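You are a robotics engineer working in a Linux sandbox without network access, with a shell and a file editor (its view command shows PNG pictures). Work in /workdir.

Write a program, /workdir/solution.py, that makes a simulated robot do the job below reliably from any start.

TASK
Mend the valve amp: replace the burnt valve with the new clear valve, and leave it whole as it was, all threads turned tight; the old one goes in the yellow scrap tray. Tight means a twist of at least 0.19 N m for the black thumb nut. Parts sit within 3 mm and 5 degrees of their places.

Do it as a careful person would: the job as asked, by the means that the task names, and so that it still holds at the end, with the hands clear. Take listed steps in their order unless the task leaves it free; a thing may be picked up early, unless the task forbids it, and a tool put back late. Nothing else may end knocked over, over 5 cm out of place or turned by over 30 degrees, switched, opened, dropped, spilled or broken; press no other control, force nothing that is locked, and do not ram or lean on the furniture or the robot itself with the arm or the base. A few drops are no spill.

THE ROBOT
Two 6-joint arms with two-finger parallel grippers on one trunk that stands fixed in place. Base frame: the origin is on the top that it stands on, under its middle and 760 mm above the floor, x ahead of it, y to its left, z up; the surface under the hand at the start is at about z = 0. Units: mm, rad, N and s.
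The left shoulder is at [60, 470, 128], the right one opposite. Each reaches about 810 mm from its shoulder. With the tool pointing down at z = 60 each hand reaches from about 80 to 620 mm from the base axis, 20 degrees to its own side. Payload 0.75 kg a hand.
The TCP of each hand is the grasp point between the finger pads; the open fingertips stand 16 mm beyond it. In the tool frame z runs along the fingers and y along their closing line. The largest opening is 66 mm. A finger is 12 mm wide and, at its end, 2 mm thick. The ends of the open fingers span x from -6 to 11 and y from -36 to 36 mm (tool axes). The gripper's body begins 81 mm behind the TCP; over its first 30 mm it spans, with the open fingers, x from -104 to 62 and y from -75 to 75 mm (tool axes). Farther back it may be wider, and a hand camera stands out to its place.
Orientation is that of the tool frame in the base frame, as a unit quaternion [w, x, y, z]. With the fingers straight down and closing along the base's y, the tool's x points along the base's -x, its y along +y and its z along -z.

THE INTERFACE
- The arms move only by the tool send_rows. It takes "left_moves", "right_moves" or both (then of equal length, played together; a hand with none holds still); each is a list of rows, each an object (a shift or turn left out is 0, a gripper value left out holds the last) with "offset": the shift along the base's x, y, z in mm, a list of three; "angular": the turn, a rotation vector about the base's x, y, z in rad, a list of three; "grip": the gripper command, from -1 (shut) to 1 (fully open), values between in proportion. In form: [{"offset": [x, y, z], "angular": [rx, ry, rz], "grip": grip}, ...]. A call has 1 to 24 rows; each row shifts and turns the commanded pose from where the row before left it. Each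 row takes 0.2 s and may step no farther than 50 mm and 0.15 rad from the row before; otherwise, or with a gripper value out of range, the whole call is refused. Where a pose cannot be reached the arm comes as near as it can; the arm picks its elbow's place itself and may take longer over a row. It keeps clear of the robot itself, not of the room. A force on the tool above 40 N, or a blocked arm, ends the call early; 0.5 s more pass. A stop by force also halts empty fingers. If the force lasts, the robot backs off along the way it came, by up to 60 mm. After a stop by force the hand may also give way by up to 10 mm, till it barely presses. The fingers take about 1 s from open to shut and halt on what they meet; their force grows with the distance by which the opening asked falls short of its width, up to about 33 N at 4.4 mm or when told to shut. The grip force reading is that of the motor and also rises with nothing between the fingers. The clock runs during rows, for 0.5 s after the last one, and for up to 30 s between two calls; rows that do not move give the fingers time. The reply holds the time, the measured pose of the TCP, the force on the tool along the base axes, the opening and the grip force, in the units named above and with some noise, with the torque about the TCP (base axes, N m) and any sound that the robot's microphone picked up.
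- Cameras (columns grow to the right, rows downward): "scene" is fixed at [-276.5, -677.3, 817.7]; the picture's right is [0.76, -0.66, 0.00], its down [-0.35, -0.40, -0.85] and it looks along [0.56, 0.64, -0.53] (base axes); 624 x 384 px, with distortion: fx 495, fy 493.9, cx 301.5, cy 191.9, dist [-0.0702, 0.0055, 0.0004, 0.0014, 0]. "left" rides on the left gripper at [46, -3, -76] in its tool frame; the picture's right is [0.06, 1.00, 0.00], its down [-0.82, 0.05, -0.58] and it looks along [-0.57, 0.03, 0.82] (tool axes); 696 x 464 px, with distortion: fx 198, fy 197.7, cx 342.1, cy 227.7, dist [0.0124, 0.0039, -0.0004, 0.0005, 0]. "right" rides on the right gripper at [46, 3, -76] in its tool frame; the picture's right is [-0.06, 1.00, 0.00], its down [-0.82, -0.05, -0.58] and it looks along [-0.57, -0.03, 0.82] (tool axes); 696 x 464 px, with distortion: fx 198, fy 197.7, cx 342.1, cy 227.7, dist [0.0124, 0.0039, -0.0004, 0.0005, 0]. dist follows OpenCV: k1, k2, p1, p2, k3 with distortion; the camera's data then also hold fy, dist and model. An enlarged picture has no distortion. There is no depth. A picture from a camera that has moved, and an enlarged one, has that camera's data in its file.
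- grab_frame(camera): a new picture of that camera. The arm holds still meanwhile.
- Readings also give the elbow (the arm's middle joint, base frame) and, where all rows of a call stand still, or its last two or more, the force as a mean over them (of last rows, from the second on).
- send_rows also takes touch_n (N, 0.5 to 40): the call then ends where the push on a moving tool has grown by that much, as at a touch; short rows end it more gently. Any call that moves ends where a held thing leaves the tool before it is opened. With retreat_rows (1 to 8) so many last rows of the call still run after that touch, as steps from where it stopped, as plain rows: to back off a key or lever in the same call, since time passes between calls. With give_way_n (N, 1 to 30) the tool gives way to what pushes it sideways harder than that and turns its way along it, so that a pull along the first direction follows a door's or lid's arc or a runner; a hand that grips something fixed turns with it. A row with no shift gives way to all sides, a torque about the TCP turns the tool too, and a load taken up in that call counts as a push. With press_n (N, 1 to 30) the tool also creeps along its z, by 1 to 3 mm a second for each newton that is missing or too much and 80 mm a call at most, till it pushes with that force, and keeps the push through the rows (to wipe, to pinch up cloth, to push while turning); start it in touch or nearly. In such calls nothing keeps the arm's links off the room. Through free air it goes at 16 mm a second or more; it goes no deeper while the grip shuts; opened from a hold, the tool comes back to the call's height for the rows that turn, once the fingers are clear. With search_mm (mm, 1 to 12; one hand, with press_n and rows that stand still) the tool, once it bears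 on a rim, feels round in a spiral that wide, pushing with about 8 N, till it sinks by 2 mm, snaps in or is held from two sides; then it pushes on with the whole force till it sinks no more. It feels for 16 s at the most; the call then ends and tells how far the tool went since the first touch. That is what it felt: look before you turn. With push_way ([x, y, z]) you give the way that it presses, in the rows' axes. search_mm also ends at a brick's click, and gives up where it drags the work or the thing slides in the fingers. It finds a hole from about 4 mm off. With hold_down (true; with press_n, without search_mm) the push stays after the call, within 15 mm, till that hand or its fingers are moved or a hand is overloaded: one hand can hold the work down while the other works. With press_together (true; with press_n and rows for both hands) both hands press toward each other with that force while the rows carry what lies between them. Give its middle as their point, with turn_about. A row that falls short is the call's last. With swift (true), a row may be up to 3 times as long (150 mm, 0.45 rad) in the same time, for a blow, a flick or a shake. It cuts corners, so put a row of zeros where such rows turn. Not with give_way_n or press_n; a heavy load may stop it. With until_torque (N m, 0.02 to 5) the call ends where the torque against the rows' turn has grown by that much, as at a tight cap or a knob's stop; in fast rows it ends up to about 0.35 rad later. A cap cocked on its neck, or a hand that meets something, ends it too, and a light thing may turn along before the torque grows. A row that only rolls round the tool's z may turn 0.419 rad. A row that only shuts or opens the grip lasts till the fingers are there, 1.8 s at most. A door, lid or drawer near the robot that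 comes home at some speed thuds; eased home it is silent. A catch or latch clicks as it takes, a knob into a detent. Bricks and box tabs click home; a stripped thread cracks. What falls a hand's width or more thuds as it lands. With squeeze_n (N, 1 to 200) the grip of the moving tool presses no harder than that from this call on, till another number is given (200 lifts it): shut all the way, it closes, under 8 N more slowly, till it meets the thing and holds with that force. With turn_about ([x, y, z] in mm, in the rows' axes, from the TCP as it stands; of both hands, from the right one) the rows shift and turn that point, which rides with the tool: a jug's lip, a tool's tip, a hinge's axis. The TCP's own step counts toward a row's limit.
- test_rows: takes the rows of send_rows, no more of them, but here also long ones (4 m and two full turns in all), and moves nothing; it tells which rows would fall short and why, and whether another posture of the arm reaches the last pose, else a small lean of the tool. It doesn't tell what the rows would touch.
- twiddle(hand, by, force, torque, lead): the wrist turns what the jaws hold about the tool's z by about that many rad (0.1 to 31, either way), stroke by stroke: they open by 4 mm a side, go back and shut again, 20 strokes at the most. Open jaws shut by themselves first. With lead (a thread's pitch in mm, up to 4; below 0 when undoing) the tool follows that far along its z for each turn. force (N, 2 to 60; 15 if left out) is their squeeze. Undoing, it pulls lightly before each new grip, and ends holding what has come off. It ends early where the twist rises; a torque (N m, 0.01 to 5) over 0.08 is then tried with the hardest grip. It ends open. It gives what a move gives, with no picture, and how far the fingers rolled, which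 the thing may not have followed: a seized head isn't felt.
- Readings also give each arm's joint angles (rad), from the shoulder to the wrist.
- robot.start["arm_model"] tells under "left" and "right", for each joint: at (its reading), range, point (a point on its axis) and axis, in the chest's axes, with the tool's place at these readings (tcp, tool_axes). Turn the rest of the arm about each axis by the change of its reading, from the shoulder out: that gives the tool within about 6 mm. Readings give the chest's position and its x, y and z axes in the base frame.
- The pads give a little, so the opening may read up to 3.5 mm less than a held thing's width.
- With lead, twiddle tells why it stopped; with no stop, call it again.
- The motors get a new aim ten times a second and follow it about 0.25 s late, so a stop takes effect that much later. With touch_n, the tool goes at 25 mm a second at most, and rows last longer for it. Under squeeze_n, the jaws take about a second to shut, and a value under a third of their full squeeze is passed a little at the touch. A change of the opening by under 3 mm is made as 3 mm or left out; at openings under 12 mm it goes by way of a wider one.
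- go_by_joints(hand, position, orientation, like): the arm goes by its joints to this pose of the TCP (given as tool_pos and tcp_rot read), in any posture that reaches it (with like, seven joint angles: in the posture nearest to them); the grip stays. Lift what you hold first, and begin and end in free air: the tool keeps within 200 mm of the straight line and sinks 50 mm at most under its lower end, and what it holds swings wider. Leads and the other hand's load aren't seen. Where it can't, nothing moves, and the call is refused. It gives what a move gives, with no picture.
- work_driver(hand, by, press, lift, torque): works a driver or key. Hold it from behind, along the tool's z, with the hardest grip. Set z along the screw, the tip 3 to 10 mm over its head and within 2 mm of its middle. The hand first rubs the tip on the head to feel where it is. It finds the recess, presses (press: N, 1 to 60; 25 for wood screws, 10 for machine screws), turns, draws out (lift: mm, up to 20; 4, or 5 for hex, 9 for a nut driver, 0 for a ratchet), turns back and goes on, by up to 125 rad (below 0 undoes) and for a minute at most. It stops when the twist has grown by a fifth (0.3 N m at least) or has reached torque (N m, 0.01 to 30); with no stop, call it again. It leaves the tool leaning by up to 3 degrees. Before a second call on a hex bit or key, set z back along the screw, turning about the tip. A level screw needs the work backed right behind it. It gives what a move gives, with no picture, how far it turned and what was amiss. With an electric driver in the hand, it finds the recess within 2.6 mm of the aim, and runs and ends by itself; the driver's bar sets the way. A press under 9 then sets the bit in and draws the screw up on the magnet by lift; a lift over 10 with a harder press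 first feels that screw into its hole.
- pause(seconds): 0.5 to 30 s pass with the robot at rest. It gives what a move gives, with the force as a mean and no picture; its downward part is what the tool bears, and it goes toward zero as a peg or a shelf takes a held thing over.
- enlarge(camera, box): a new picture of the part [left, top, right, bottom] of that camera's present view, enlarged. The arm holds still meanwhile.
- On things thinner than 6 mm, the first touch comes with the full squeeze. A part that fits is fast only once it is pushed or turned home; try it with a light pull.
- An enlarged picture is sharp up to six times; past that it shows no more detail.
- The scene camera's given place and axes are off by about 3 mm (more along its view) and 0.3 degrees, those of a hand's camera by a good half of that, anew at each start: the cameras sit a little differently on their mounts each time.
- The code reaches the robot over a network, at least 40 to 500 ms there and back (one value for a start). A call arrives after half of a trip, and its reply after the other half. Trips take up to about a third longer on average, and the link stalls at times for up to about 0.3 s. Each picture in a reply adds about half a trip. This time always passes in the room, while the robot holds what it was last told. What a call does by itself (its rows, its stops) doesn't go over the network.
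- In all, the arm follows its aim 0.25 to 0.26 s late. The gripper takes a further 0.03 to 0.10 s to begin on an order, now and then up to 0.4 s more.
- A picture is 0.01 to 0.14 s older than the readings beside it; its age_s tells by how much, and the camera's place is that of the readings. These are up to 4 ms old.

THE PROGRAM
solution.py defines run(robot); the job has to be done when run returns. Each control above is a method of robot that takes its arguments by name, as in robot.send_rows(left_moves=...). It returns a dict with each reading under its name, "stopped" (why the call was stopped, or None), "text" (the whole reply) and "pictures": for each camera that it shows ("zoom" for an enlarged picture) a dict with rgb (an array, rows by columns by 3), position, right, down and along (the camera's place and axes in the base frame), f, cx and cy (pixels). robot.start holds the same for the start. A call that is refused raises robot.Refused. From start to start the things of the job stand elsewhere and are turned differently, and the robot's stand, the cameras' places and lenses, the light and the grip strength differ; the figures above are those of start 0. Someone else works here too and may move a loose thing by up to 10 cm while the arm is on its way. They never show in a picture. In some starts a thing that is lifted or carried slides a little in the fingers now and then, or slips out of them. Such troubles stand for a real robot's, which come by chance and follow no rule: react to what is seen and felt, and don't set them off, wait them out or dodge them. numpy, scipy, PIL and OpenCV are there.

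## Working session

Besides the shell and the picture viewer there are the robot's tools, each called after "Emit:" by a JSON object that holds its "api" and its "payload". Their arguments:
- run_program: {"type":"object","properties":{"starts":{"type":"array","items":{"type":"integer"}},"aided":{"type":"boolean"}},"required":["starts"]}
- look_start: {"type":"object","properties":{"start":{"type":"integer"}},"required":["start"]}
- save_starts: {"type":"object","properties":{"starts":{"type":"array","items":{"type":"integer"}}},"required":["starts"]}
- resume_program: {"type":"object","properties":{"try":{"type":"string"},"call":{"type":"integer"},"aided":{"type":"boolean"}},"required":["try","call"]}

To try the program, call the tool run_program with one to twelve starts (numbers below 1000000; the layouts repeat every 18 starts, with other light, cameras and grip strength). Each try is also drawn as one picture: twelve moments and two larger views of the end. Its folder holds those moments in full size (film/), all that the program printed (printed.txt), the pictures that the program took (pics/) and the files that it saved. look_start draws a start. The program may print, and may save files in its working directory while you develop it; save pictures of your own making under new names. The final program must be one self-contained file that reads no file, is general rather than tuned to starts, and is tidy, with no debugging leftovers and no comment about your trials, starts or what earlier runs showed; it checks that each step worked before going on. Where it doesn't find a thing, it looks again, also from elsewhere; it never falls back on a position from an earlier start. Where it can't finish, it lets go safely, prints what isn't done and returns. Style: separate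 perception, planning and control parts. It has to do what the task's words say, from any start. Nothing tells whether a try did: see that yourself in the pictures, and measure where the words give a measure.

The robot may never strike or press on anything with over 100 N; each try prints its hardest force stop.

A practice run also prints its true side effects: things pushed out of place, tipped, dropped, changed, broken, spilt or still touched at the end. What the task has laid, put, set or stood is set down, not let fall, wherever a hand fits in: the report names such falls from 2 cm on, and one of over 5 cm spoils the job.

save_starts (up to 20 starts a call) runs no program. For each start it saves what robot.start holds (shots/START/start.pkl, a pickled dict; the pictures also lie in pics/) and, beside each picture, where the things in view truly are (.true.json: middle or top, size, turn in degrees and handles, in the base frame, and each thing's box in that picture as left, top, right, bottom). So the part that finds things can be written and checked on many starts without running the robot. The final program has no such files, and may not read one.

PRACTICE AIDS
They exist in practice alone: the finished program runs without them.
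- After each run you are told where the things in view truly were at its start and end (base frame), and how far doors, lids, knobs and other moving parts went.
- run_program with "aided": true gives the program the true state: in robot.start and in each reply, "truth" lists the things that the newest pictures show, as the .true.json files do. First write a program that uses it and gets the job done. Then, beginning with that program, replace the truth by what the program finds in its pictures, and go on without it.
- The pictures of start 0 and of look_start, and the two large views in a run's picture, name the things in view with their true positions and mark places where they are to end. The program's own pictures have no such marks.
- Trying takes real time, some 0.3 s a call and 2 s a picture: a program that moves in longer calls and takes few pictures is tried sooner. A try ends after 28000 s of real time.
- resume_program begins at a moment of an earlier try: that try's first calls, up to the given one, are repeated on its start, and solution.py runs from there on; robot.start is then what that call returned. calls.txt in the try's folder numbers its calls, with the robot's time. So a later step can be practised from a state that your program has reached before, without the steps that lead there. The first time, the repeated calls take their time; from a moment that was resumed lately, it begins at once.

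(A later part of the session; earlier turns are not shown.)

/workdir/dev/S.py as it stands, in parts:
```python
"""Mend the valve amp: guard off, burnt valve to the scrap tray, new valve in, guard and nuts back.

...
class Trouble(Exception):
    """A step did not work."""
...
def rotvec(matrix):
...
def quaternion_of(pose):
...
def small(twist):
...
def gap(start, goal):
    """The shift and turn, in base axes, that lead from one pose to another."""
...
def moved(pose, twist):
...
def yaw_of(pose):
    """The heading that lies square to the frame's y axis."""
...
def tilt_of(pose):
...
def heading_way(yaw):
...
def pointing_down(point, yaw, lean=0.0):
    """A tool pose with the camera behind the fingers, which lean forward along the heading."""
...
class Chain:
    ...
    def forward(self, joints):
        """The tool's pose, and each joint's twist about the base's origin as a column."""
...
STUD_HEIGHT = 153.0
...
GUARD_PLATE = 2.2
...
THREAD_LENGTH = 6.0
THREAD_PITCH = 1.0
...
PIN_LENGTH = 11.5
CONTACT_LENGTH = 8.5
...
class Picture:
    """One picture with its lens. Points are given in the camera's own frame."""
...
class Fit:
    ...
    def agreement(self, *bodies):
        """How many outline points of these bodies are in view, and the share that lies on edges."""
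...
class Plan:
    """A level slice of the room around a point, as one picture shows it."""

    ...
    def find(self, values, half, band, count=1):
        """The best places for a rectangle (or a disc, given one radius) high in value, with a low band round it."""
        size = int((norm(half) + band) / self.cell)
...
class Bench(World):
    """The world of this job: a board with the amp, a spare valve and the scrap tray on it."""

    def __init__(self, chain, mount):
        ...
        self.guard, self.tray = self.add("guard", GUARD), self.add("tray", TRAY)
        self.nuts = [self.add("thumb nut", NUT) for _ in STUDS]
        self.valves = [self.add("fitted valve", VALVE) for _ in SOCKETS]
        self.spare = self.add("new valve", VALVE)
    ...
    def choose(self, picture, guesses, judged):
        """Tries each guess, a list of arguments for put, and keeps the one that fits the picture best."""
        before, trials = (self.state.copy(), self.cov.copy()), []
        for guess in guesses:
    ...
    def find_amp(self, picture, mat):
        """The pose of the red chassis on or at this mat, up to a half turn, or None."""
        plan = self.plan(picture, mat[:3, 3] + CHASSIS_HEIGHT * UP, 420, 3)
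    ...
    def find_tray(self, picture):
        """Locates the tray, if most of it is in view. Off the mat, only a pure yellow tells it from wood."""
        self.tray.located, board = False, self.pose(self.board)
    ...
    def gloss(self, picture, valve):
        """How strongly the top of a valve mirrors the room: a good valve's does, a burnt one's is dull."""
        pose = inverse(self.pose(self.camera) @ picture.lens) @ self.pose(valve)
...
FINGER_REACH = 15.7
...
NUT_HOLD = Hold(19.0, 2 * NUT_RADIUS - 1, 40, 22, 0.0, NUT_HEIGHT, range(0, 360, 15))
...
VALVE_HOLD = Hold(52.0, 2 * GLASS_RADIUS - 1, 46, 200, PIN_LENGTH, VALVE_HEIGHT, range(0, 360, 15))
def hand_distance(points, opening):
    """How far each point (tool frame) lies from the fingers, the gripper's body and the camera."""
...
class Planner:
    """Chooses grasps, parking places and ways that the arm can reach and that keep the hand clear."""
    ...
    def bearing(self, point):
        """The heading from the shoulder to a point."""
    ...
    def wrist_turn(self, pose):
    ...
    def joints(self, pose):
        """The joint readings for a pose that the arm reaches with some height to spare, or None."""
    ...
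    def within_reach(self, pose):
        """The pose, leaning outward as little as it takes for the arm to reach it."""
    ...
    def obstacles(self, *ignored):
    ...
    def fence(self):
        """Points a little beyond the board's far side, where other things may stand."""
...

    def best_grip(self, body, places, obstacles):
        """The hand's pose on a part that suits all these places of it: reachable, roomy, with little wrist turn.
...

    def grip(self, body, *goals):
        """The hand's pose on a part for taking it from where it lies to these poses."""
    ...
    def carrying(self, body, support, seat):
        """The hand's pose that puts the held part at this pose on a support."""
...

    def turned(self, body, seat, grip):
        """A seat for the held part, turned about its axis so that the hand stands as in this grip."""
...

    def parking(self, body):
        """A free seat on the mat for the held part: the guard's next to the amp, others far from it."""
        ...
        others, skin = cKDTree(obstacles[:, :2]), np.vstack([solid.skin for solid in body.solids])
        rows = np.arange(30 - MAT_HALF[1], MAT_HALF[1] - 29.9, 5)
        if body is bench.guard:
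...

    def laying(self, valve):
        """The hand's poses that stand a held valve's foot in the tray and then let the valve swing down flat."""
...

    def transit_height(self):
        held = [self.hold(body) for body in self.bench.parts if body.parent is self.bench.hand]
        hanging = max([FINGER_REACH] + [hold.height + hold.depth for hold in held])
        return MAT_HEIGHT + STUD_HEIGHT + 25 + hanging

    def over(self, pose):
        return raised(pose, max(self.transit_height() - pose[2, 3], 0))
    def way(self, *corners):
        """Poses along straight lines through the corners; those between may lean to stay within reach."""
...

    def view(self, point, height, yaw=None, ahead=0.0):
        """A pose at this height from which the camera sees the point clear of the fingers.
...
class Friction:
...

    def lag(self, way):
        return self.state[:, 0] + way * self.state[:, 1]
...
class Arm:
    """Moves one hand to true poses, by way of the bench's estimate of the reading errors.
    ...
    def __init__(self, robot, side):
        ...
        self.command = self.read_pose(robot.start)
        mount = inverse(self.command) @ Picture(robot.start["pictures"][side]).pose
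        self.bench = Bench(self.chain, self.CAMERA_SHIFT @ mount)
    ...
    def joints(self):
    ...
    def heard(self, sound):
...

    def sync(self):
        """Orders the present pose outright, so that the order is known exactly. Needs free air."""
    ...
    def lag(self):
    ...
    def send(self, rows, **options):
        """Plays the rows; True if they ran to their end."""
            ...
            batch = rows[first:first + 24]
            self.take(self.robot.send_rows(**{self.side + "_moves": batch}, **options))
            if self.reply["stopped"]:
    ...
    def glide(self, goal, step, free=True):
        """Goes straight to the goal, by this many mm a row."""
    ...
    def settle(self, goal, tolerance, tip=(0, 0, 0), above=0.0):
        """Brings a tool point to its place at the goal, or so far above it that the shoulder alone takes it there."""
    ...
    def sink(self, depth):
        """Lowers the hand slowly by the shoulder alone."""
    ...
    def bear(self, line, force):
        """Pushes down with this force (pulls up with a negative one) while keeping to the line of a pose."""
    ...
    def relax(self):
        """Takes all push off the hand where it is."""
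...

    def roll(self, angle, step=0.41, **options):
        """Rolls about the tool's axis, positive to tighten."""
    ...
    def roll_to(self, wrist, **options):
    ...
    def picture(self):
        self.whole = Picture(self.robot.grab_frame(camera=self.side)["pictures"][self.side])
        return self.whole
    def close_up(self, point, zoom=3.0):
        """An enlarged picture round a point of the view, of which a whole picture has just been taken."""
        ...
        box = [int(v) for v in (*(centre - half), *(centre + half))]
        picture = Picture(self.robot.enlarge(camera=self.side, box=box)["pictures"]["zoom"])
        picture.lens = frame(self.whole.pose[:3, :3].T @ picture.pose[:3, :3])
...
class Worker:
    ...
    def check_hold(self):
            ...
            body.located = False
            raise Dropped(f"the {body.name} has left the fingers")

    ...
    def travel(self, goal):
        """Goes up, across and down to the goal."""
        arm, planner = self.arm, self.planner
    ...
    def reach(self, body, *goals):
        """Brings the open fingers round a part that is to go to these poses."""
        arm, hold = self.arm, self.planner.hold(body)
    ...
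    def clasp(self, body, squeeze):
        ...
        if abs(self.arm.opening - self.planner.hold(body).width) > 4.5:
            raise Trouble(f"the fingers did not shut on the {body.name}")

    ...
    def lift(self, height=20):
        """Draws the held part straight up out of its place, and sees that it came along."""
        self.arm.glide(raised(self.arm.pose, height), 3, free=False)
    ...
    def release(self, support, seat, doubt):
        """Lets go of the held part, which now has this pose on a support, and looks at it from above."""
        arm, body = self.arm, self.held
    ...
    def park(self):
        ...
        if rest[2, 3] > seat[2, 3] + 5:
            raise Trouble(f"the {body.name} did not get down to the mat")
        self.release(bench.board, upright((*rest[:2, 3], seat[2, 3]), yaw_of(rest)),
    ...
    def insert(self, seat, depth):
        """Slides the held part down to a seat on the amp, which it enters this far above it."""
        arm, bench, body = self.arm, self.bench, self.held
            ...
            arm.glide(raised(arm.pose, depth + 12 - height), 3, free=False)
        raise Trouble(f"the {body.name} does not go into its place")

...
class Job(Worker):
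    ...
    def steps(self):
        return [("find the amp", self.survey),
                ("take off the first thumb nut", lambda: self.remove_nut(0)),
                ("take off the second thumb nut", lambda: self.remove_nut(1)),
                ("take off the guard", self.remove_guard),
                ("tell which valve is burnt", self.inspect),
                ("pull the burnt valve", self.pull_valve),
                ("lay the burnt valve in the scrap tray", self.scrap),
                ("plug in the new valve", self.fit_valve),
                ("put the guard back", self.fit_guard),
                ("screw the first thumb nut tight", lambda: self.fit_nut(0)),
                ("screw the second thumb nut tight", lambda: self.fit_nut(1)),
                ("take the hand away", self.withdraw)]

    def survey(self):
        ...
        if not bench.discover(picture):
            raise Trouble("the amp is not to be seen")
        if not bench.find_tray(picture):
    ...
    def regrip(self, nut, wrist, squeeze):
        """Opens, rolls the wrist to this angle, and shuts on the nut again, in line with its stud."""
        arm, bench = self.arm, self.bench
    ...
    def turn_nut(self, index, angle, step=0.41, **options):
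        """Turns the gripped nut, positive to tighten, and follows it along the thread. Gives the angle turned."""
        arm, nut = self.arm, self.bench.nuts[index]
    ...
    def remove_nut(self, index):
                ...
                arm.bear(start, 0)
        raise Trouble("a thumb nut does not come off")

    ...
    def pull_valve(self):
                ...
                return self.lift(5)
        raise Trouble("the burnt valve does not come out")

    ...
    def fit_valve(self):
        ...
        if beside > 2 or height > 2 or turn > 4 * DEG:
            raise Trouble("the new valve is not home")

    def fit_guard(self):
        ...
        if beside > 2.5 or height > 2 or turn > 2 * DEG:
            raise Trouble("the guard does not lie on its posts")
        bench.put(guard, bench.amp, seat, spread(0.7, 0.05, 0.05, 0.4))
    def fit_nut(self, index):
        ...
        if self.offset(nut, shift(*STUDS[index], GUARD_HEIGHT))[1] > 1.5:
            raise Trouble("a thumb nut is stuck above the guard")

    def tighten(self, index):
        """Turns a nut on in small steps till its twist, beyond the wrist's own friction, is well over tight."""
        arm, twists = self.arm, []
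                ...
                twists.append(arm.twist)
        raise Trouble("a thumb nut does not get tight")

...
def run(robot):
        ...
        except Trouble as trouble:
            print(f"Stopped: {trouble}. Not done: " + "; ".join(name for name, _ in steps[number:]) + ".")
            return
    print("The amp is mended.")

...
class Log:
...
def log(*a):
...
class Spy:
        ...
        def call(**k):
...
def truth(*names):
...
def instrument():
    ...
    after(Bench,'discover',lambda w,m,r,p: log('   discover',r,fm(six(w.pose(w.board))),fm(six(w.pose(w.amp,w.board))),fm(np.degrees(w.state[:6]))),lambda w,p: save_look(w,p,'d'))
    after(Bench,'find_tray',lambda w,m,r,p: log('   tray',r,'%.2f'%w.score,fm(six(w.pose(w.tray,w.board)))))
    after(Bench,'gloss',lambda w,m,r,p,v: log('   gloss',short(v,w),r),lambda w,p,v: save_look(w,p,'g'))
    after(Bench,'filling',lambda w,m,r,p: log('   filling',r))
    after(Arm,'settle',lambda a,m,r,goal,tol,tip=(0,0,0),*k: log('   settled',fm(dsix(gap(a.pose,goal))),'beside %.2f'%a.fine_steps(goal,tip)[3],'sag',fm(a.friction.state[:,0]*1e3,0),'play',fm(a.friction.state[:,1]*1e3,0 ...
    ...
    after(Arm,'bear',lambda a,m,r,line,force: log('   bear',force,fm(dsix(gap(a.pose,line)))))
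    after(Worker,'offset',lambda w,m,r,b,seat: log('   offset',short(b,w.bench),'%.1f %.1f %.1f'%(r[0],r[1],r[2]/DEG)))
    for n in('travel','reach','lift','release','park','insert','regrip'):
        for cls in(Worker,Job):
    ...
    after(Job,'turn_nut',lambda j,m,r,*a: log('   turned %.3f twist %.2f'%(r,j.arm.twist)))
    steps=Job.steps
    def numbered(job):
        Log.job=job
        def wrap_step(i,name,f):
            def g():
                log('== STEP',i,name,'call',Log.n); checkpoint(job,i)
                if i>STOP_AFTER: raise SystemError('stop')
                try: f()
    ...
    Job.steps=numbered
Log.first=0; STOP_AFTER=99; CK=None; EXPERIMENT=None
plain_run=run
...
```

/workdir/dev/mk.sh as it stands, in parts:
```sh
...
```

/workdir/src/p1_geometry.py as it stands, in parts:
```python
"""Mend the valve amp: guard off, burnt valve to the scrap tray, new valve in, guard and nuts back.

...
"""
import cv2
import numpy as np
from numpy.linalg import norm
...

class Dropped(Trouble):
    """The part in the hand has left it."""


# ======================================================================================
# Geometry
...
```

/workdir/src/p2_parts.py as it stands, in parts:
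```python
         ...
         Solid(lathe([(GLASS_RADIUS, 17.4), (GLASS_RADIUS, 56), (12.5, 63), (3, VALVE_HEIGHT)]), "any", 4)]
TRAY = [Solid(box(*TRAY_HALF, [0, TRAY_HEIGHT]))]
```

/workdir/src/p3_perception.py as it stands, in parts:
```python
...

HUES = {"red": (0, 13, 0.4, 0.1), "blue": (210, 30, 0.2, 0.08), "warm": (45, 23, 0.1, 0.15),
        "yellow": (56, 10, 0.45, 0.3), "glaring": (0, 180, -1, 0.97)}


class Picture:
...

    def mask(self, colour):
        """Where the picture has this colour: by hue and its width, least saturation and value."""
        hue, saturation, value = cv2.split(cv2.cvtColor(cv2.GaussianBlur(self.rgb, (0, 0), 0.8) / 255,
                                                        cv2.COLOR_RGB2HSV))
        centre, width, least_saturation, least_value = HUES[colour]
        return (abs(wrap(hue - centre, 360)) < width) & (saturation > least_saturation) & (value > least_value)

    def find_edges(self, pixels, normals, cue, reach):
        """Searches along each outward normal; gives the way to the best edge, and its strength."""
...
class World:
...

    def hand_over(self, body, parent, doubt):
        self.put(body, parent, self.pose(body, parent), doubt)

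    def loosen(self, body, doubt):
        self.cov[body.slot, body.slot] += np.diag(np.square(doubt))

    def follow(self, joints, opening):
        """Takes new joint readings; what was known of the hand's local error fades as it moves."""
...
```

View /workdir/v/m.png

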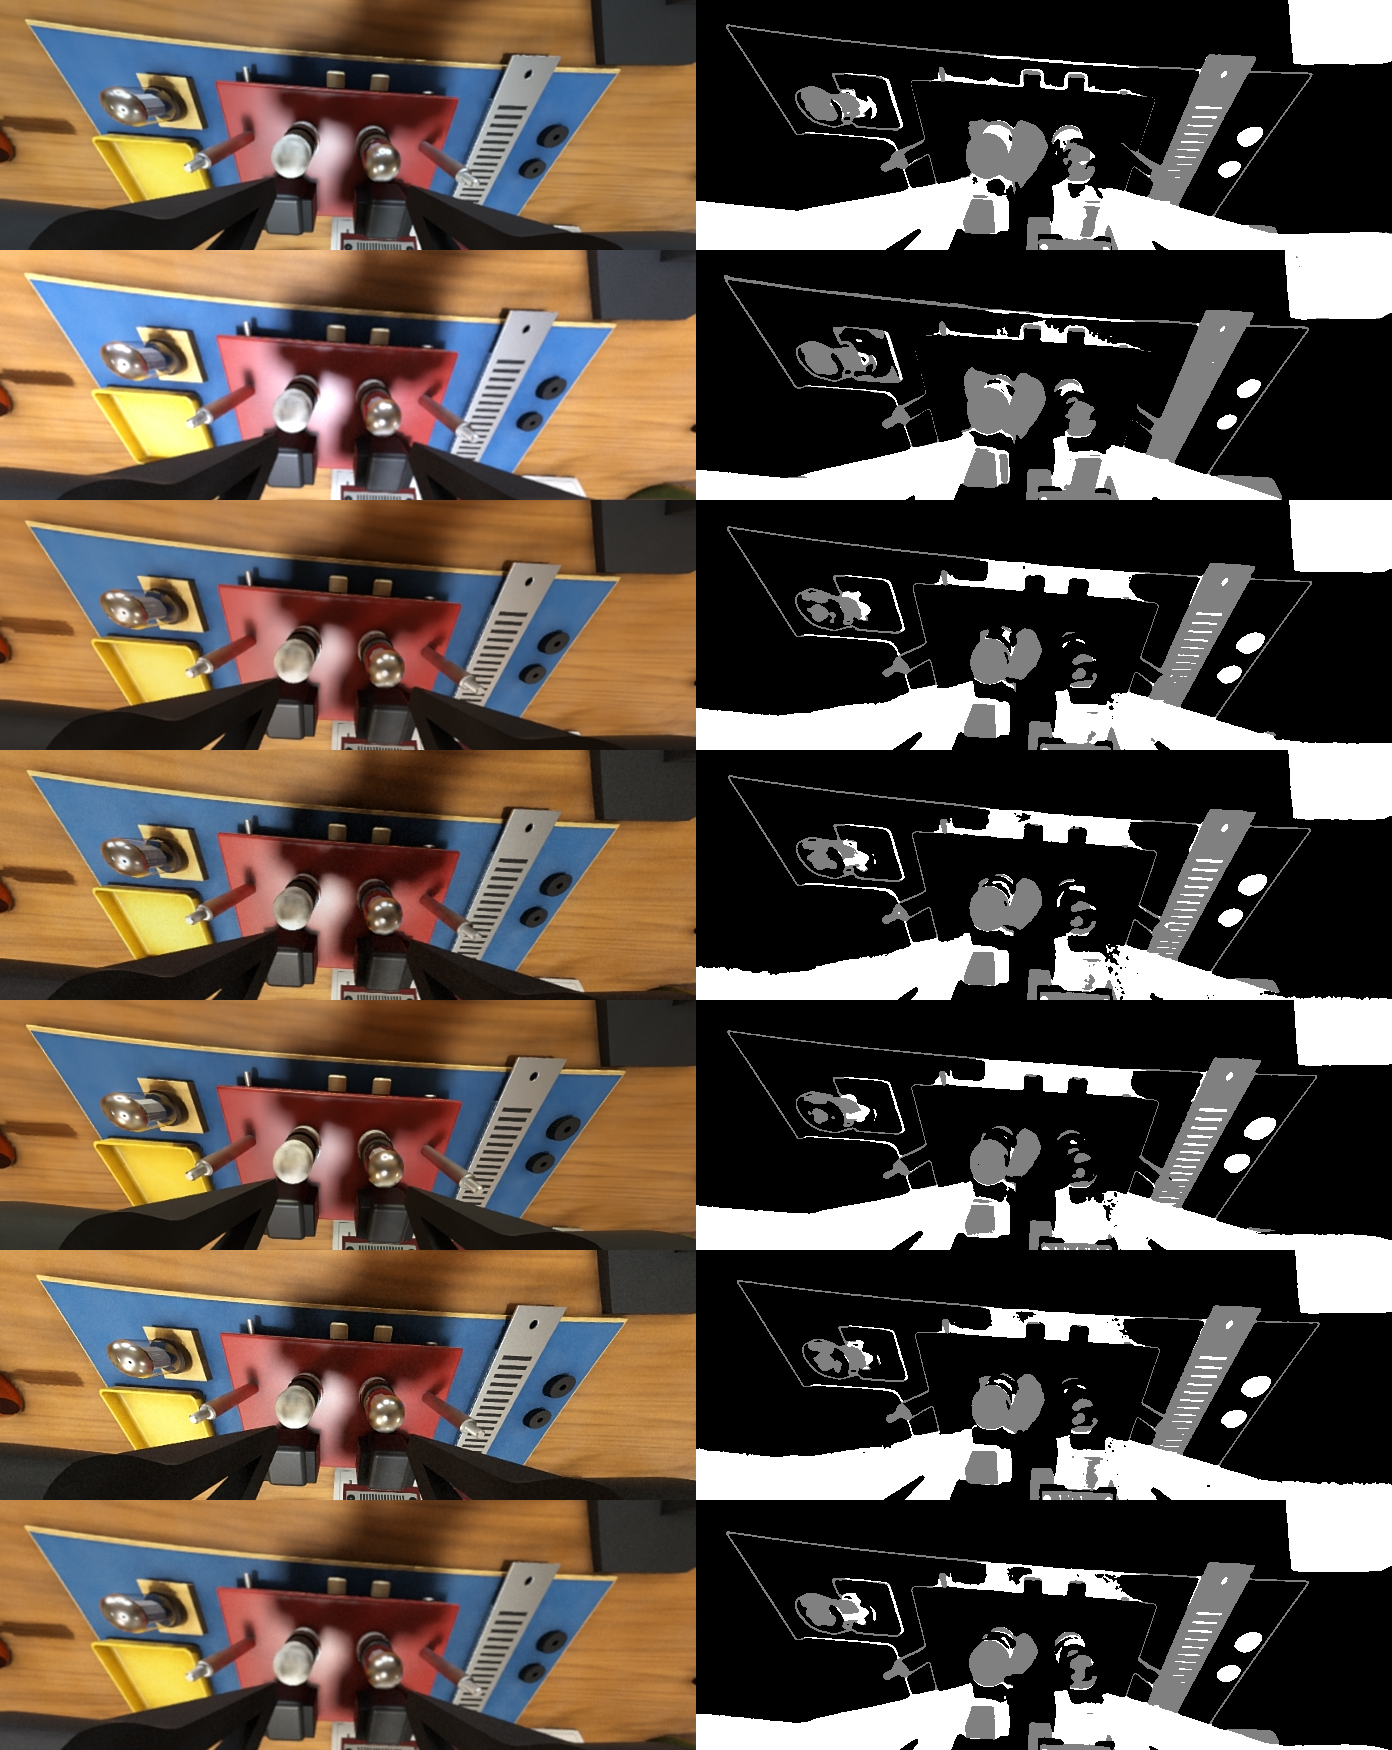

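```bash
cd /workdir; cp -r src bak/src_v1; python - <<'P'
import re
def sub(f,a,b,n=1):
    s=open(f).read(); assert s.count(a)>=1,(f,a); open(f,'w').write(s.replace(a,b) if n==0 else s.replace(a,b,n))
f='src/p1_geometry.py'
sub(f,'''class Dropped(Trouble):
    """The part in the hand has left it."""


''','')
sub(f,'import cv2\n','from contextlib import suppress\n\nimport cv2\n')
f='src/p2_parts.py'
sub(f,'TRAY = [Solid(box(*TRAY_HALF, [0, TRAY_HEIGHT]))]','''TRAY = [Solid(box(*TRAY_HALF, [0, TRAY_FLOOR])),
        *(Solid(box(2, TRAY_HALF[1], [0, TRAY_HEIGHT], (side * (TRAY_HALF[0] - 2), 0))) for side in (-1, 1)),
        *(Solid(box(TRAY_HALF[0], 2, [0, TRAY_HEIGHT], (0, side * (TRAY_HALF[1] - 2)))) for side in (-1, 1))]''')
f='src/p3_perception.py'
sub(f,'''HUES = {"red": (0, 13, 0.4, 0.1), "blue": (210, 30, 0.2, 0.08), "warm": (45, 23, 0.1, 0.15),
        "yellow": (56, 10, 0.45, 0.3), "glaring": (0, 180, -1, 0.97)}
''','''def hue_within(centre, width, least_saturation, least_value):
    return lambda h, s, v: (abs(wrap(h - centre, 360)) < width) & (s > least_saturation) & (v > least_value)


COLOURS = {
    "red": hue_within(0, 13, 0.4, 0.1),
    "blue": hue_within(210, 30, 0.2, 0.08),
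    "warm": hue_within(45, 23, 0.1, 0.15),
    "yellow": hue_within(56, 10, 0.45, 0.3),
    "glaring": lambda h, s, v: v > 0.97,
    "grey": lambda h, s, v: s * v < 0.22 * v + 0.03,
    "black": lambda h, s, v: (s * v < 0.22 * v + 0.03) & (v < 0.35),
}
''')
s=open(f).read()
a=s.index('    def mask(self, colour):'); b=s.index('    def find_edges')
s=s[:a]+'''    def mask(self, colour):
        """Where the picture has this colour."""
        smooth = cv2.GaussianBlur(self.rgb, (0, 0), 0.8) / 255
        return COLOURS[colour](*cv2.split(cv2.cvtColor(smooth, cv2.COLOR_RGB2HSV)))

'''+s[b:]
s=s.replace('''    def hand_over(self, body, parent, doubt):
        self.put(body, parent, self.pose(body, parent), doubt)

''','')
open(f,'w').write(s)
P
cat > src/p3_search.py <<'P'


class Plan:
    """A level slice of the room around a point, as one picture shows it."""

    def __init__(self, picture, camera, centre, reach, cell, blocked=None):
        steps = np.arange(-reach, reach + 0.1, cell)
        self.cell, self.points = cell, centre + np.stack(np.meshgrid(steps, steps, [0.0]), -1)[:, :, 0]
        seen = apply(inverse(camera @ picture.lens), self.points)
        self.pixels = picture.project(seen).astype(np.float32)
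        self.valid = picture.shows(seen, 0)
        if blocked:
            self.valid[self.valid.copy()] = ~blocked(self.points[self.valid])

    def of(self, image):
        values = cv2.remap(image.astype(np.float32), self.pixels[..., 0], self.pixels[..., 1], cv2.INTER_LINEAR)
        return values * self.valid

    def within(self, pose, half):
        return np.all(abs(apply(inverse(pose), self.points)[..., :2]) < half, axis=-1)

    def find(self, values, half, band, count=1):
        """The best places for a rectangle (or a disc, given one radius) high in value, with a low band round it."""
        size = int((norm(half) + band) / self.cell)
        grid = np.stack(np.meshgrid(*[np.arange(-size, size + 1) * self.cell] * 2), -1)
        yaws = np.arange(0, np.pi, 3 * DEG) if len(half) == 2 else [0.0]
        scores = []
        for yaw in yaws:
            local = abs(grid @ rot((0, 0, yaw))[:2, :2]) if len(half) == 2 else norm(grid, axis=-1, keepdims=True)
            outside = (local - half).max(-1)
            kernel = ((outside < 0) * 2.0 - (outside < band)) / (outside < 0).sum()
            scores.append(cv2.filter2D(values.astype(np.float32), -1, kernel, borderType=cv2.BORDER_CONSTANT))
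        turns, best = np.argmax(scores, axis=0), np.max(scores, axis=0)
        places = []
        for _ in range(count):
            at = np.unravel_index(np.argmax(best), best.shape)
            places.append((float(best[at]), upright(self.points[at], yaws[turns[at]])))
            best[norm(self.points - self.points[at], axis=-1) < max(half)] = -np.inf
        return places


def by_score(rated):
    """The items of (score, item) pairs, best first."""
    return [item for _, item in sorted(rated, key=lambda pair: -pair[0])]


def find_mats(picture, camera, blocked=None):
    """The scores and poses, up to a half turn, of what looks like a blue mat with something red on it."""
    plan, over = (Plan(picture, camera, (300, 0, MAT_HEIGHT + z), 750, 6, blocked) for z in (0, CHASSIS_HEIGHT))
    red = over.of(picture.mask("red"))
    return [(score, pose) for score, pose in plan.find(plan.of(picture.mask("blue")), MAT_HALF, 60, 3)
            if score > 0.08 and red[over.within(pose, np.subtract(MAT_HALF, 20))].mean() > 0.02]


class Sign:
    """How a loose part shows from above: a patch of a colour, so far over its support, and the part's poses on it."""

    def __init__(self, colour, half, height, poses, doubt):
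        self.colour, self.half, self.height, self.poses, self.doubt = colour, half, height, poses, doubt


NUT_SIGN = Sign("black", (NUT_RADIUS,), 8.0, [shift(z=-8.0)], spread(3, 4, 8))
GUARD_SIGN = Sign("grey", GUARD_HALF, GUARD_DEPTH, [shift(y=y) for y in (0, -9, 9)], spread(4, 6, 8, 4))
VALVE_SIGN = Sign("grey", (VALVE_HEIGHT / 2, GLASS_RADIUS), VALVE_RADIUS,
                  [upright((0, 0, 0), yaw) @ frame(rot((0, -np.pi / 2, 0))) @ shift(z=-VALVE_HEIGHT / 2 + along)
                   for yaw in (0, np.pi) for along in (0, -8, 8)], spread(3, 4, 7))


class Bench(World):
    """The world of this job: a board with the amp, a spare valve and the scrap tray on it."""

    def __init__(self, chain, mount):
        super().__init__(chain, mount)
        self.board, self.amp = self.add("board", BOARD), self.add("amp", AMP)
        self.guard, self.tray = self.add("guard", GUARD), self.add("tray", TRAY)
        self.nuts = [self.add("thumb nut", NUT) for _ in STUDS]
        self.valves = [self.add("fitted valve", VALVE) for _ in SOCKETS]
        self.spare = self.add("new valve", VALVE)
        self.taken_from = None

    @property
    def held(self):
        return next((body for body in self.parts if body.parent is self.hand), None)

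    def take(self, body):
        """From now on the part goes with the hand."""
        self.taken_from = body.parent, self.pose(body, body.parent)
        self.put(body, self.hand, self.pose(body, self.hand), spread(0.8, 0.5, 1.0, 1.0 * (body is self.guard)))

    def lose(self, body):
        """Gives a part up for lost. What is left of its estimate is the place where it last rested."""
        if body is self.held:
            self.put(body, *self.taken_from, spread(0, 0))
        body.located = False

    def blocked(self, picture, by_parts=False):
        """A test for the points that the fingers hide in the present view, and the parts too if asked."""
        layout = self.layout(self.state)
        if by_parts:
            return lambda points: Fit(self, picture).hidden(points, layout, margin=2.0)
        return lambda points: self.behind_fingers(apply(inverse(layout[self.camera][0]), points))

    def plan(self, picture, centre, reach, cell, by_parts=False):
        return Plan(picture, self.pose(self.camera), centre, reach, cell, self.blocked(picture, by_parts))

    def update(self, picture):
        """Follows all located parts in a new picture, also a held one that has slid in the fingers."""
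        held = self.held
        for body in (self.board, self.amp):
            self.loosen(body, spread(0.15, 0, 0, 0.03))
        if held:
            self.loosen(held, spread(0.5, 0.5, 1.0, 0.5 * (held is self.guard)))
        fit = Fit(self, picture).track()
        if held and not fit.shows(held, 0.6):
            self.loosen(held, spread(3, 4, 6, 3 * (held is self.guard)))
            fit = max(fit, Fit(self, picture).track(), key=lambda each: each.score(held))
        fit.accept()
        return fit

    def choose(self, picture, guesses, judged):
        """Tries each guess, a list of arguments for put, and keeps the one that fits the picture best."""
        before, trials = (self.state.copy(), self.cov.copy()), []
        for guess in guesses:
            self.state, self.cov = before[0].copy(), before[1].copy()
            for placing in guess:
                self.put(*placing)
            fit = Fit(self, picture).track()
            trials.append((fit.score(*judged), (fit, guess)))
        fit, guess = by_score(trials)[0]
        self.state, self.cov = before
        for placing in guess:
            self.put(*placing)
        return fit

    def mats(self, picture):
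        return by_score(find_mats(picture, self.pose(self.camera), self.blocked(picture)))

    def find_amp(self, picture, mat):
        """The pose of the red chassis on or at this mat, up to a half turn, or None."""
        plan = self.plan(picture, mat[:3, 3] + CHASSIS_HEIGHT * UP, 420, 3)
        red = plan.of(picture.mask("red")) * plan.within(mat, np.add(MAT_HALF, 30))
        score, pose = plan.find(red, CHASSIS_HALF, 25)[0]
        return raised(pose, -CHASSIS_HEIGHT) if score > 0.08 else None

    def untouched(self):
        """The placings of all parts as they are before the repair."""
        return [(self.guard, self.amp, shift(*GUARD_AT, GUARD_HEIGHT), spread(0.5, 0.05, 0.05, 0.25)),
                (self.spare, self.board, shift(*BLOCK_AT, BLOCK_HEIGHT), spread(0.5, 0.1)),
                *((nut, self.amp, shift(*at, GUARD_HEIGHT), spread(0.1, 0.1)) for nut, at in zip(self.nuts, STUDS)),
                *((valve, self.amp, shift(*at, SOCKET_HEIGHT), spread(0.1, 0.2, 0.3))
                  for valve, at in zip(self.valves, SOCKETS))]

    def shows_amp(self, fit):
        guarded = self.guard.located and self.guard.parent is self.amp
        return fit.shows(self.board, 0.65) and fit.shows(self.amp) and (not guarded or fit.shows(self.guard, 0.65))

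    def discover(self, picture):
        """Locates the board and the amp in a view from above. True if they are seen beyond doubt."""
        if self.amp.located:
            fit = Fit(self, picture).track()
            if self.shows_amp(fit):
                fit.accept()
                return True
        parts = [] if self.amp.located else self.untouched()
        turns = [upright((0, 0, 0), yaw) for yaw in (0, np.pi)]
        for mat in self.mats(picture):
            amp, before = self.find_amp(picture, mat), self.snapshot()
            if amp is None:
                continue
            guesses = [[(self.board, None, mat @ first, spread(30, 2, 0.1, 4)),
                        (self.amp, self.board, inverse(mat @ first) @ amp @ second, spread(12, 0.1, 0.03, 3)), *parts]
                       for first in turns for second in turns]
            fit = self.choose(picture, guesses, self.bodies)
            if self.shows_amp(fit):
                fit.accept()
                return True
            self.restore(before)
        return False

    def on_board(self, pose):
        """A pose at the mat's height as a seat on the board, lowered to the table where it is beside the mat."""
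        seat = inverse(self.pose(self.board)) @ pose
        return seat if np.all(abs(seat[:2, 3]) < np.add(MAT_HALF, 5)) else raised(seat, -MAT_HEIGHT)

    def tray_colour(self, picture, plan):
        """Where a plan has the tray's colour. Off the mat, only a pure yellow tells it from wood."""
        pale = picture.mask("warm") | picture.mask("glaring") & ~picture.mask("blue")
        return np.where(plan.within(self.pose(self.board), MAT_HALF), plan.of(pale), plan.of(picture.mask("yellow")))

    def find_tray(self, picture):
        """Locates the tray, if most of it is in view."""
        self.tray.located, board = False, self.pose(self.board)
        plan = self.plan(picture, board[:3, 3] + 15 * UP, 440, 3.5, by_parts=True)
        yellow = self.tray_colour(picture, plan) * plan.within(board, np.add(MAT_HALF, 130))
        score, pose = plan.find(yellow, TRAY_HALF, 20)[0]
        if score > 0.5:
            self.put(self.tray, self.board, self.on_board(raised(pose, -15)), spread(0, 0))
        return self.tray.located

    def tray_floor(self, picture):
        """The shares of the tray's floor, as far as it is in view, that are yellow and that something dark covers."""
        tray = self.pose(self.tray)
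        plan = self.plan(picture, tray[:3, 3] + (TRAY_HEIGHT + 3) * UP, 70, 2, by_parts=True)
        floor = plan.within(tray, np.subtract(TRAY_HALF, 6)) & plan.valid
        if not floor.any():
            return 0.0, 0.0
        light = plan.of(picture.rgb.max(-1))[floor]
        return self.tray_colour(picture, plan)[floor].mean(), np.mean(light < 0.35 * np.percentile(light, 70))

    def supports(self, body):
        """The level tops that a loose part may lie on, each with its half size."""
        tops = [(self.board, 0, np.add(MAT_HALF, 150)), (self.amp, CHASSIS_HEIGHT, CHASSIS_HALF),
                (self.guard, 0, GUARD_HALF), (self.tray, TRAY_FLOOR, TRAY_HALF)]
        if body is self.guard:
            tops = [tops[0], (self.amp, GUARD_HEIGHT - GUARD_DEPTH, np.add(CHASSIS_HALF, 30))]
        return [(top, raised(self.pose(top), height), half) for top, height, half in tops
                if top.located and top is not self.held]

    def sightings(self, body, picture):
        """The likeliest places of a lost part in a picture, each as a list of placings to try there."""
        sign = NUT_SIGN if body.solids is NUT else GUARD_SIGN if body.solids is GUARD else VALVE_SIGN
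        mask, rated = picture.mask(sign.colour), []
        for top, surface, half in self.supports(body):
            plan = self.plan(picture, surface[:3, 3] + sign.height * UP, max(half) + 20, 2.5, by_parts=True)
            for score, patch in plan.find(plan.of(mask) * plan.within(surface, np.add(half, 15)), sign.half, 6, 3):
                seat = self.on_board(patch) if top is self.board else inverse(self.pose(self.board)) @ patch
                if score > 0.2:
                    rated.append((score, [(body, self.board, seat @ pose, sign.doubt) for pose in sign.poses]))
        return [[(body, body.parent, body.seat, spread(2, 2, 2, 2 * (body is self.guard)))], *by_score(rated)[:4]]

    def confirm(self, placings, picture):
        """Locates a lost part, if one of these placings of it fits the picture well."""
        body, before = placings[0][0], self.snapshot()
        fit = self.choose(picture, [[placing] for placing in placings], [body])
        if fit.shows(body, 0.65):
            fit.accept()
        else:
            self.restore(before)
        return body.located

    def gloss(self, picture, valve):
        """How strongly the top of a valve mirrors the room: a good valve's does, a burnt one's is dull."""
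        pose = inverse(self.pose(self.camera) @ picture.lens) @ self.pose(valve)
        dome = lathe([(radius, VALVE_HEIGHT - 0.03 * radius ** 2) for radius in np.arange(3, 12.1, 0.5)])
        light = CUES["light"](picture.colours(picture.project(apply(pose, dome).reshape(-1, 32, 3))))
        return float(np.mean(abs(light[2:] - light[:-2])) + np.mean(abs(light - np.roll(light, 1, axis=1))))
P
python - <<'P'
f='/workdir/src/p3_perception.py'
s=open(f).read()
s=s.replace('''    def follow(self, joints, opening):''','''    def snapshot(self):
        return self.state.copy(), self.cov.copy(), [(body.parent, body.seat, body.located) for body in self.bodies]

    def restore(self, snapshot):
        self.state, self.cov = snapshot[0].copy(), snapshot[1].copy()
        for body, placing in zip(self.bodies, snapshot[2]):
            body.parent, body.seat, body.located = placing

    def follow(self, joints, opening):''')
open(f,'w').write(s)
f='/workdir/src/p3_search.py'
s=open(f).read()
a=s.index('        before, trials = (self.state.copy()'); b=s.index('    def mats(')
s=s[:a]+'''        before, trials = self.snapshot(), []
        for guess in guesses:
            self.restore(before)
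            for placing in guess:
                self.put(*placing)
            fit = Fit(self, picture).track()
            trials.append((fit.score(*judged), (fit, self.snapshot())))
        fit, best = by_score(trials)[0]
        self.restore(best)
        return fit

'''+s[b:]
open(f,'w').write(s)
P
grep -h gloss runs/03*/log.txt | paste - - | awk '{printf "%.2f/%.2f ",$3,$6}'; grep -h -B1 -A3 -i 'laying' dev/*.py | head -0
```

```text
0.05/0.24 0.04/0.21 0.04/0.21 0.07/0.25 0.05/0.23 0.05/0.25 0.02/0.19 0.08/0.26 0.03/0.19 0.06/0.25 0.07/0.25 0.06/0.24 0.04/0.21 0.06/0.23 0.07/0.24 
```

```bash
cd /workdir; wc -l src/*.py; grep -n 'def snapshot\|def restore\|def hand_over\|COLOURS' src/*.py; sed -n '/def choose/,/def mats/p' src/p3_search.py; diff -q src/p4_planning.py bak/src_v1/p4_planning.py; diff -q src/p5_control.py bak/src_v1/p5_control.py; diff -q src/p6_job.py bak/src_v1/p6_job.py
```

```text
  166 src/p1_geometry.py
  102 src/p2_parts.py
  344 src/p3_perception.py
  244 src/p3_search.py
  186 src/p4_planning.py
  214 src/p5_control.py
  351 src/p6_job.py
 1607 total
src/p3_perception.py:24:COLOURS = {
src/p3_perception.py:70:        return COLOURS[colour](*cv2.split(cv2.cvtColor(smooth, cv2.COLOR_RGB2HSV)))
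src/p3_perception.py:136:    def snapshot(self):
src/p3_perception.py:139:    def restore(self, snapshot):
    def choose(self, picture, guesses, judged):
        """Tries each guess, a list of arguments for put, and keeps the one that fits the picture best."""
        before, trials = self.snapshot(), []
        for guess in guesses:
            self.restore(before)
            for placing in guess:
                self.put(*placing)
            fit = Fit(self, picture).track()
            trials.append((fit.score(*judged), (fit, self.snapshot())))
        fit, best = by_score(trials)[0]
        self.restore(best)
        return fit

    def mats(self, picture):
```

```bash
cd /workdir; python - <<'P'
def sub(f,a,b):
    s=open(f).read(); assert s.count(a)==1,(f,a,s.count(a)); open(f,'w').write(s.replace(a,b))
def between(f,a,b,new):
    s=open(f).read(); i=s.index(a); j=s.index(b,i) if b else len(s); open(f,'w').write(s[:i]+new+s[j:])
f='src/p3_search.py'
sub(f,'''        if body is self.held:
            self.put(body, *self.taken_from, spread(0, 0))
        body.located = False
''','''        rest = self.taken_from if body is self.held else (body.parent, self.pose(body, body.parent))
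        self.put(body, *rest, spread(0, 0))
        body.located = False

    def lies(self, body):
        return tilt_of(self.pose(body)) > 45 * DEG

    def middle(self, body, on=None):
        return apply(self.pose(body, on), (0, 0, VALVE_HEIGHT / 2 * (body.solids is VALVE)))

    def offset(self, body, seat):
        """How far a part lies beside and over a seat on the amp, and by how much it is turned from it."""
        pose = inverse(seat) @ self.pose(body, self.amp)
        turn = norm(rotvec(pose[:3, :3])) if body is self.guard else tilt_of(pose)
        return norm(pose[:2, 3]), pose[2, 3], turn

    def sits(self, body, seat, height):
        """Whether a part is on a seat of the amp, or at most so far over it."""
        beside, over, turn = self.offset(body, seat)
        return body is not self.held and beside < 4 and over < height and turn < 10 * DEG

    def in_tray(self, body):
        middle = self.middle(body, self.tray)
        return body is not self.held and np.all(abs(middle[:2]) < np.subtract(TRAY_HALF, 15)) and middle[2] < 28
''')

f='src/p4_planning.py'
between(f,'    def best_grip(','    def grip(self','''    def grips(self, body):
        """The hand's poses on a part to choose from. A fallen new valve is taken aslant, to be stood up."""
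        hold = self.hold(body)
        if not self.bench.lies(body):
            return [pointing_down((0, 0, hold.height), yaw) for yaw in hold.yaws]
        slant = (55 if body is self.bench.spare else 90) * DEG
        return [pointing_down((3.5, 0, 44), yaw, lean) for yaw, lean in ((0, -slant), (np.pi, slant))]

    def best(self, choices, obstacles, opening):
        """Of (choice, hand poses) pairs, the choice that is reachable and roomy, with little wrist turn.

        Also gives the room that is left round the hand.
        """
        points, rated = np.vstack([obstacles, self.fence()]), []
        for choice, poses in choices:
            room = min(self.ROOM, *(hand_distance(apply(inverse(pose), points), opening).min() for pose in poses))
            rated.append((room - max(map(self.wrist_turn, poses)), (choice, poses, room)))
        for choice, poses, room in by_score(rated):
            if all(self.joints(raised(pose, 30)) is not None for pose in poses):
                return choice, room
        return None, -np.inf

    def best_grip(self, body, places, obstacles):
        choices = [(grip, [place @ grip for place in places]) for grip in self.grips(body)]
        return self.best(choices, obstacles, self.hold(body).opening)

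''')
between(f,'    def turned(','    def parking(','''    def turned(self, body, support, seat, obstacles=None, count=24):
        """A seat for the held part, turned about the vertical as suits the hand best, and the room that it leaves."""
        seats = [upright(seat[:3, 3], yaw) @ frame(seat[:3, :3]) for yaw in np.arange(count) * 2 * np.pi / count]
        return self.best([(each, [self.carrying(body, support, each)]) for each in seats],
                         self.obstacles(body) if obstacles is None else obstacles, self.hold(body).opening)

    def seat(self, body, support, seat):
        seat, room = self.turned(body, support, seat)
        if room < -8:
            raise Trouble(f"the hand can't get the {body.name} to its place")
        return seat

''')
between(f,'        rows = np.arange(30 - MAT','    def laying(','''        rows = np.arange(25 - MAT_HALF[1], MAT_HALF[1] - 24.9, 5)
        if body is bench.guard:
            seats = [upright((0, y, hold.depth), np.pi / 2) for y in rows]
            seats.sort(key=lambda seat: norm(seat[:3, 3] - amp))
        else:
            seats = [shift(x, y, hold.depth) for x in np.arange(-60, 61, 5) for y in rows[::-3]]
            seats.sort(key=lambda seat: 0.1 * norm(seat[:3, 3] - shoulder) - abs(seat[1, 3] - amp[1]))
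        for least in (self.ROOM, self.ROOM / 2, 0):
            for seat in seats:
                free = others.query(apply(board @ seat, skin)[:, :2])[0].min()
                if norm(seat[:2, 3] - shoulder[:2]) > 180 and free > least + 3:
                    seat, room = self.turned(body, bench.board, seat, obstacles, len(hold.yaws))
                    if room >= least and self.wrist_turn(self.carrying(body, bench.board, seat)) < 1.3:
                        return seat
        raise Trouble(f"there is no free place for the {body.name}")

''')
between(f,'    def laying(','    def transit_height','''    def laying(self, valve, place):
        """The hand's poses that stand a held valve's foot beyond a place and then let the valve swing down on it."""
        length = norm(apply(self.bench.pose(valve, self.bench.hand), (0, 0, -PIN_LENGTH)))
        points, rated = self.obstacles(valve, self.bench.tray), []
        for lean in np.radians([20, 30, 40, 50]):
            for turn in np.radians(range(-60, 61, 15)):
                yaw = self.bearing(place) + turn
                foot = place + 36 * heading_way(yaw)
                poses = [pointing_down(foot + length * (np.cos(t) * UP - np.sin(t) * heading_way(yaw))
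                                       + 2 * np.sin(t) * UP, yaw, lean) for t in np.linspace(lean, 72 * DEG, 12)]
                room = min(hand_distance(apply(inverse(pose), points), VALVE_HOLD.opening).min() for pose in poses)
                rated.append((min(room, self.ROOM) / 2 - abs(turn) - 3 * lean, poses))
        for poses in by_score(rated):
            if all(self.joints(pose) is not None for pose in (raised(poses[0], 50), poses[-1])):
                return poses
        raise Trouble("the place for the valve is out of the arm's reach")

''')
between(f,'    def transit_height','    def over(','''    def transit_height(self):
        hold = self.hold(self.bench.held) if self.bench.held else None
        return MAT_HEIGHT + STUD_HEIGHT + 25 + (hold.height + hold.depth if hold else FINGER_REACH)

''')
between(f,'    def view(','','''    def view(self, point, height, along=None, ahead=0.0):
        """A pose at this height from which the camera sees the point clear of the fingers, or None.

        The picture's width runs along the y axis of the pose along, if one is given. The line of sight
        runs the given angle ahead of the tool's axis.
        """
        yaw = self.bearing(point)
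        if along is not None:
            yaw += wrap(yaw_of(along) - yaw, np.pi)
        for lean in np.radians(range(0, 51, 5)):
            pose = pointing_down((0, 0, 0), yaw, lean)
            eye = apply(pose, self.bench.camera.seat[:3, 3])
            sight = np.tan(lean + ahead) * heading_way(yaw) - UP
            pose[:3, 3] = point - sight * (height + eye[2] - point[2]) - eye
            if self.joints(pose) is not None:
                return pose
        return None

    def views(self, points, *manner):
        return (view for view in (self.view(point, *manner) for point in points) if view is not None)

    def overviews(self, mat):
        """Views of a whole mat from high above."""
        return self.views([apply(mat, (0, y, 0)) for y in (0, 70, -70)], 330, mat, 9 * DEG)

    def sweep(self):
        """Views of the room before the arm."""
        shoulder = self.chain.shoulder * (1, 1, 0)
        return self.views([shoulder - np.sign(shoulder[1]) * np.array([0, y, 0]) + (x, 0, 0)
                           for x in (250, 420) for y in (300, 0)], 330, np.eye(4), 9 * DEG)

    def search_views(self, body):
        """Views that cover the board and its surroundings, beginning where a part was last."""
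        board, last = self.bench.pose(self.bench.board), self.bench.pose(body)[:3, 3]
        points = [apply(board, (x, y, 0)) for x in (-90, 0, 70) for y in (-240, -120, 0, 120, 240)]
        return self.views(sorted(points, key=lambda point: norm(point - last)), 290, board, 6 * DEG)
''')

f='src/p5_control.py'
between(f,'    def sync(self):','    def lag(','''    def call(self, control, **arguments):
        try:
            return getattr(self.robot, control)(**arguments)
        except self.robot.Refused as refusal:
            raise Trouble(f"the robot refused a call ({refusal})") from refusal

    def sync(self):
        """Orders the present pose outright, so that the order is known exactly. Needs free air."""
        pose = self.chain.forward(self.joints)[0]
        self.take(self.call("go_by_joints", hand=self.side, position=pose[:3, 3].tolist(),
                            orientation=quaternion_of(pose).tolist(), like=list(self.reply[self.side + "_joint angles"])))
        self.command = pose

''')
sub(f,'self.robot.send_rows(**{','self.call("send_rows", **{')
sub(f,'self.robot.grab_frame(camera=self.side)','self.call("grab_frame", camera=self.side)')
sub(f,'self.robot.enlarge(camera=self.side, box=box)','self.call("enlarge", camera=self.side, box=box)')
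sub(f,'''    def roll(self, angle''','''    def rise(self, height, **options):
        """Shifts straight up, or down, by plain rows, which need no exact knowledge of the order."""
        count = int(np.ceil(abs(height) / 10))
        return self.send([{"offset": [0.0, 0.0, float(height / count)]}] * count, **options) if count else True

    def roll(self, angle''')
P
cat > src/p6_job.py <<'P'


class Worker:
    """The skills of the arm that does the job: looking, searching, carrying, picking, placing and inserting."""

    NUDGES = [(0, 0), (0, 0)] + [(r * np.cos(a), r * np.sin(a)) for r in (1.2, 2.4) for a in np.arange(4) * np.pi / 2 + r]

    def __init__(self, robot, side):
        self.arm = Arm(robot, side)
        self.bench = self.arm.bench
        self.planner = Planner(self.bench)

    def check_hold(self):
        body = self.bench.held
        if body and self.arm.opening < self.planner.hold(body).width - 8:
            self.bench.lose(body)
            raise Trouble(f"the {body.name} has left the fingers")

    def look(self, closely_at=None):
        """Updates the bench from a new picture, and from an enlarged one of the given part if that is small."""
        self.check_hold()
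        fit = self.bench.update(self.arm.picture())
        if closely_at not in (None, self.bench.guard):
            middle = apply(self.bench.pose(closely_at), closely_at.solids[0].points.mean(0))
            fit = self.bench.update(self.arm.close_up(middle))
        return fit

    def expect(self, body, fit, share=0.55):
        """Gives a part up for lost unless the fit shows it."""
        if not fit.shows(body, share):
            self.bench.lose(body)
            raise Trouble(f"the {body.name} is not where it should be")

    def spot(self, body):
        """Looks for a lost part in the present view, closely at each likely place."""
        picture = self.look().picture
        if body is self.bench.tray:
            return self.bench.find_tray(picture)
        for point, placings in self.bench.sightings(body, picture):
            if self.bench.confirm(placings, self.arm.close_up(point)):
                return True
        return False

    def locate(self, body):
        """Searches for a part, if it is lost, from one view after another."""
        if body.located or self.spot(body):
            return
        for view in self.planner.search_views(body):
            self.travel(view)
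            if self.spot(body):
                return
        raise Trouble(f"the {body.name} is nowhere to be seen")

    def go(self, *corners):
        poses = self.planner.way(self.arm.pose, *corners)
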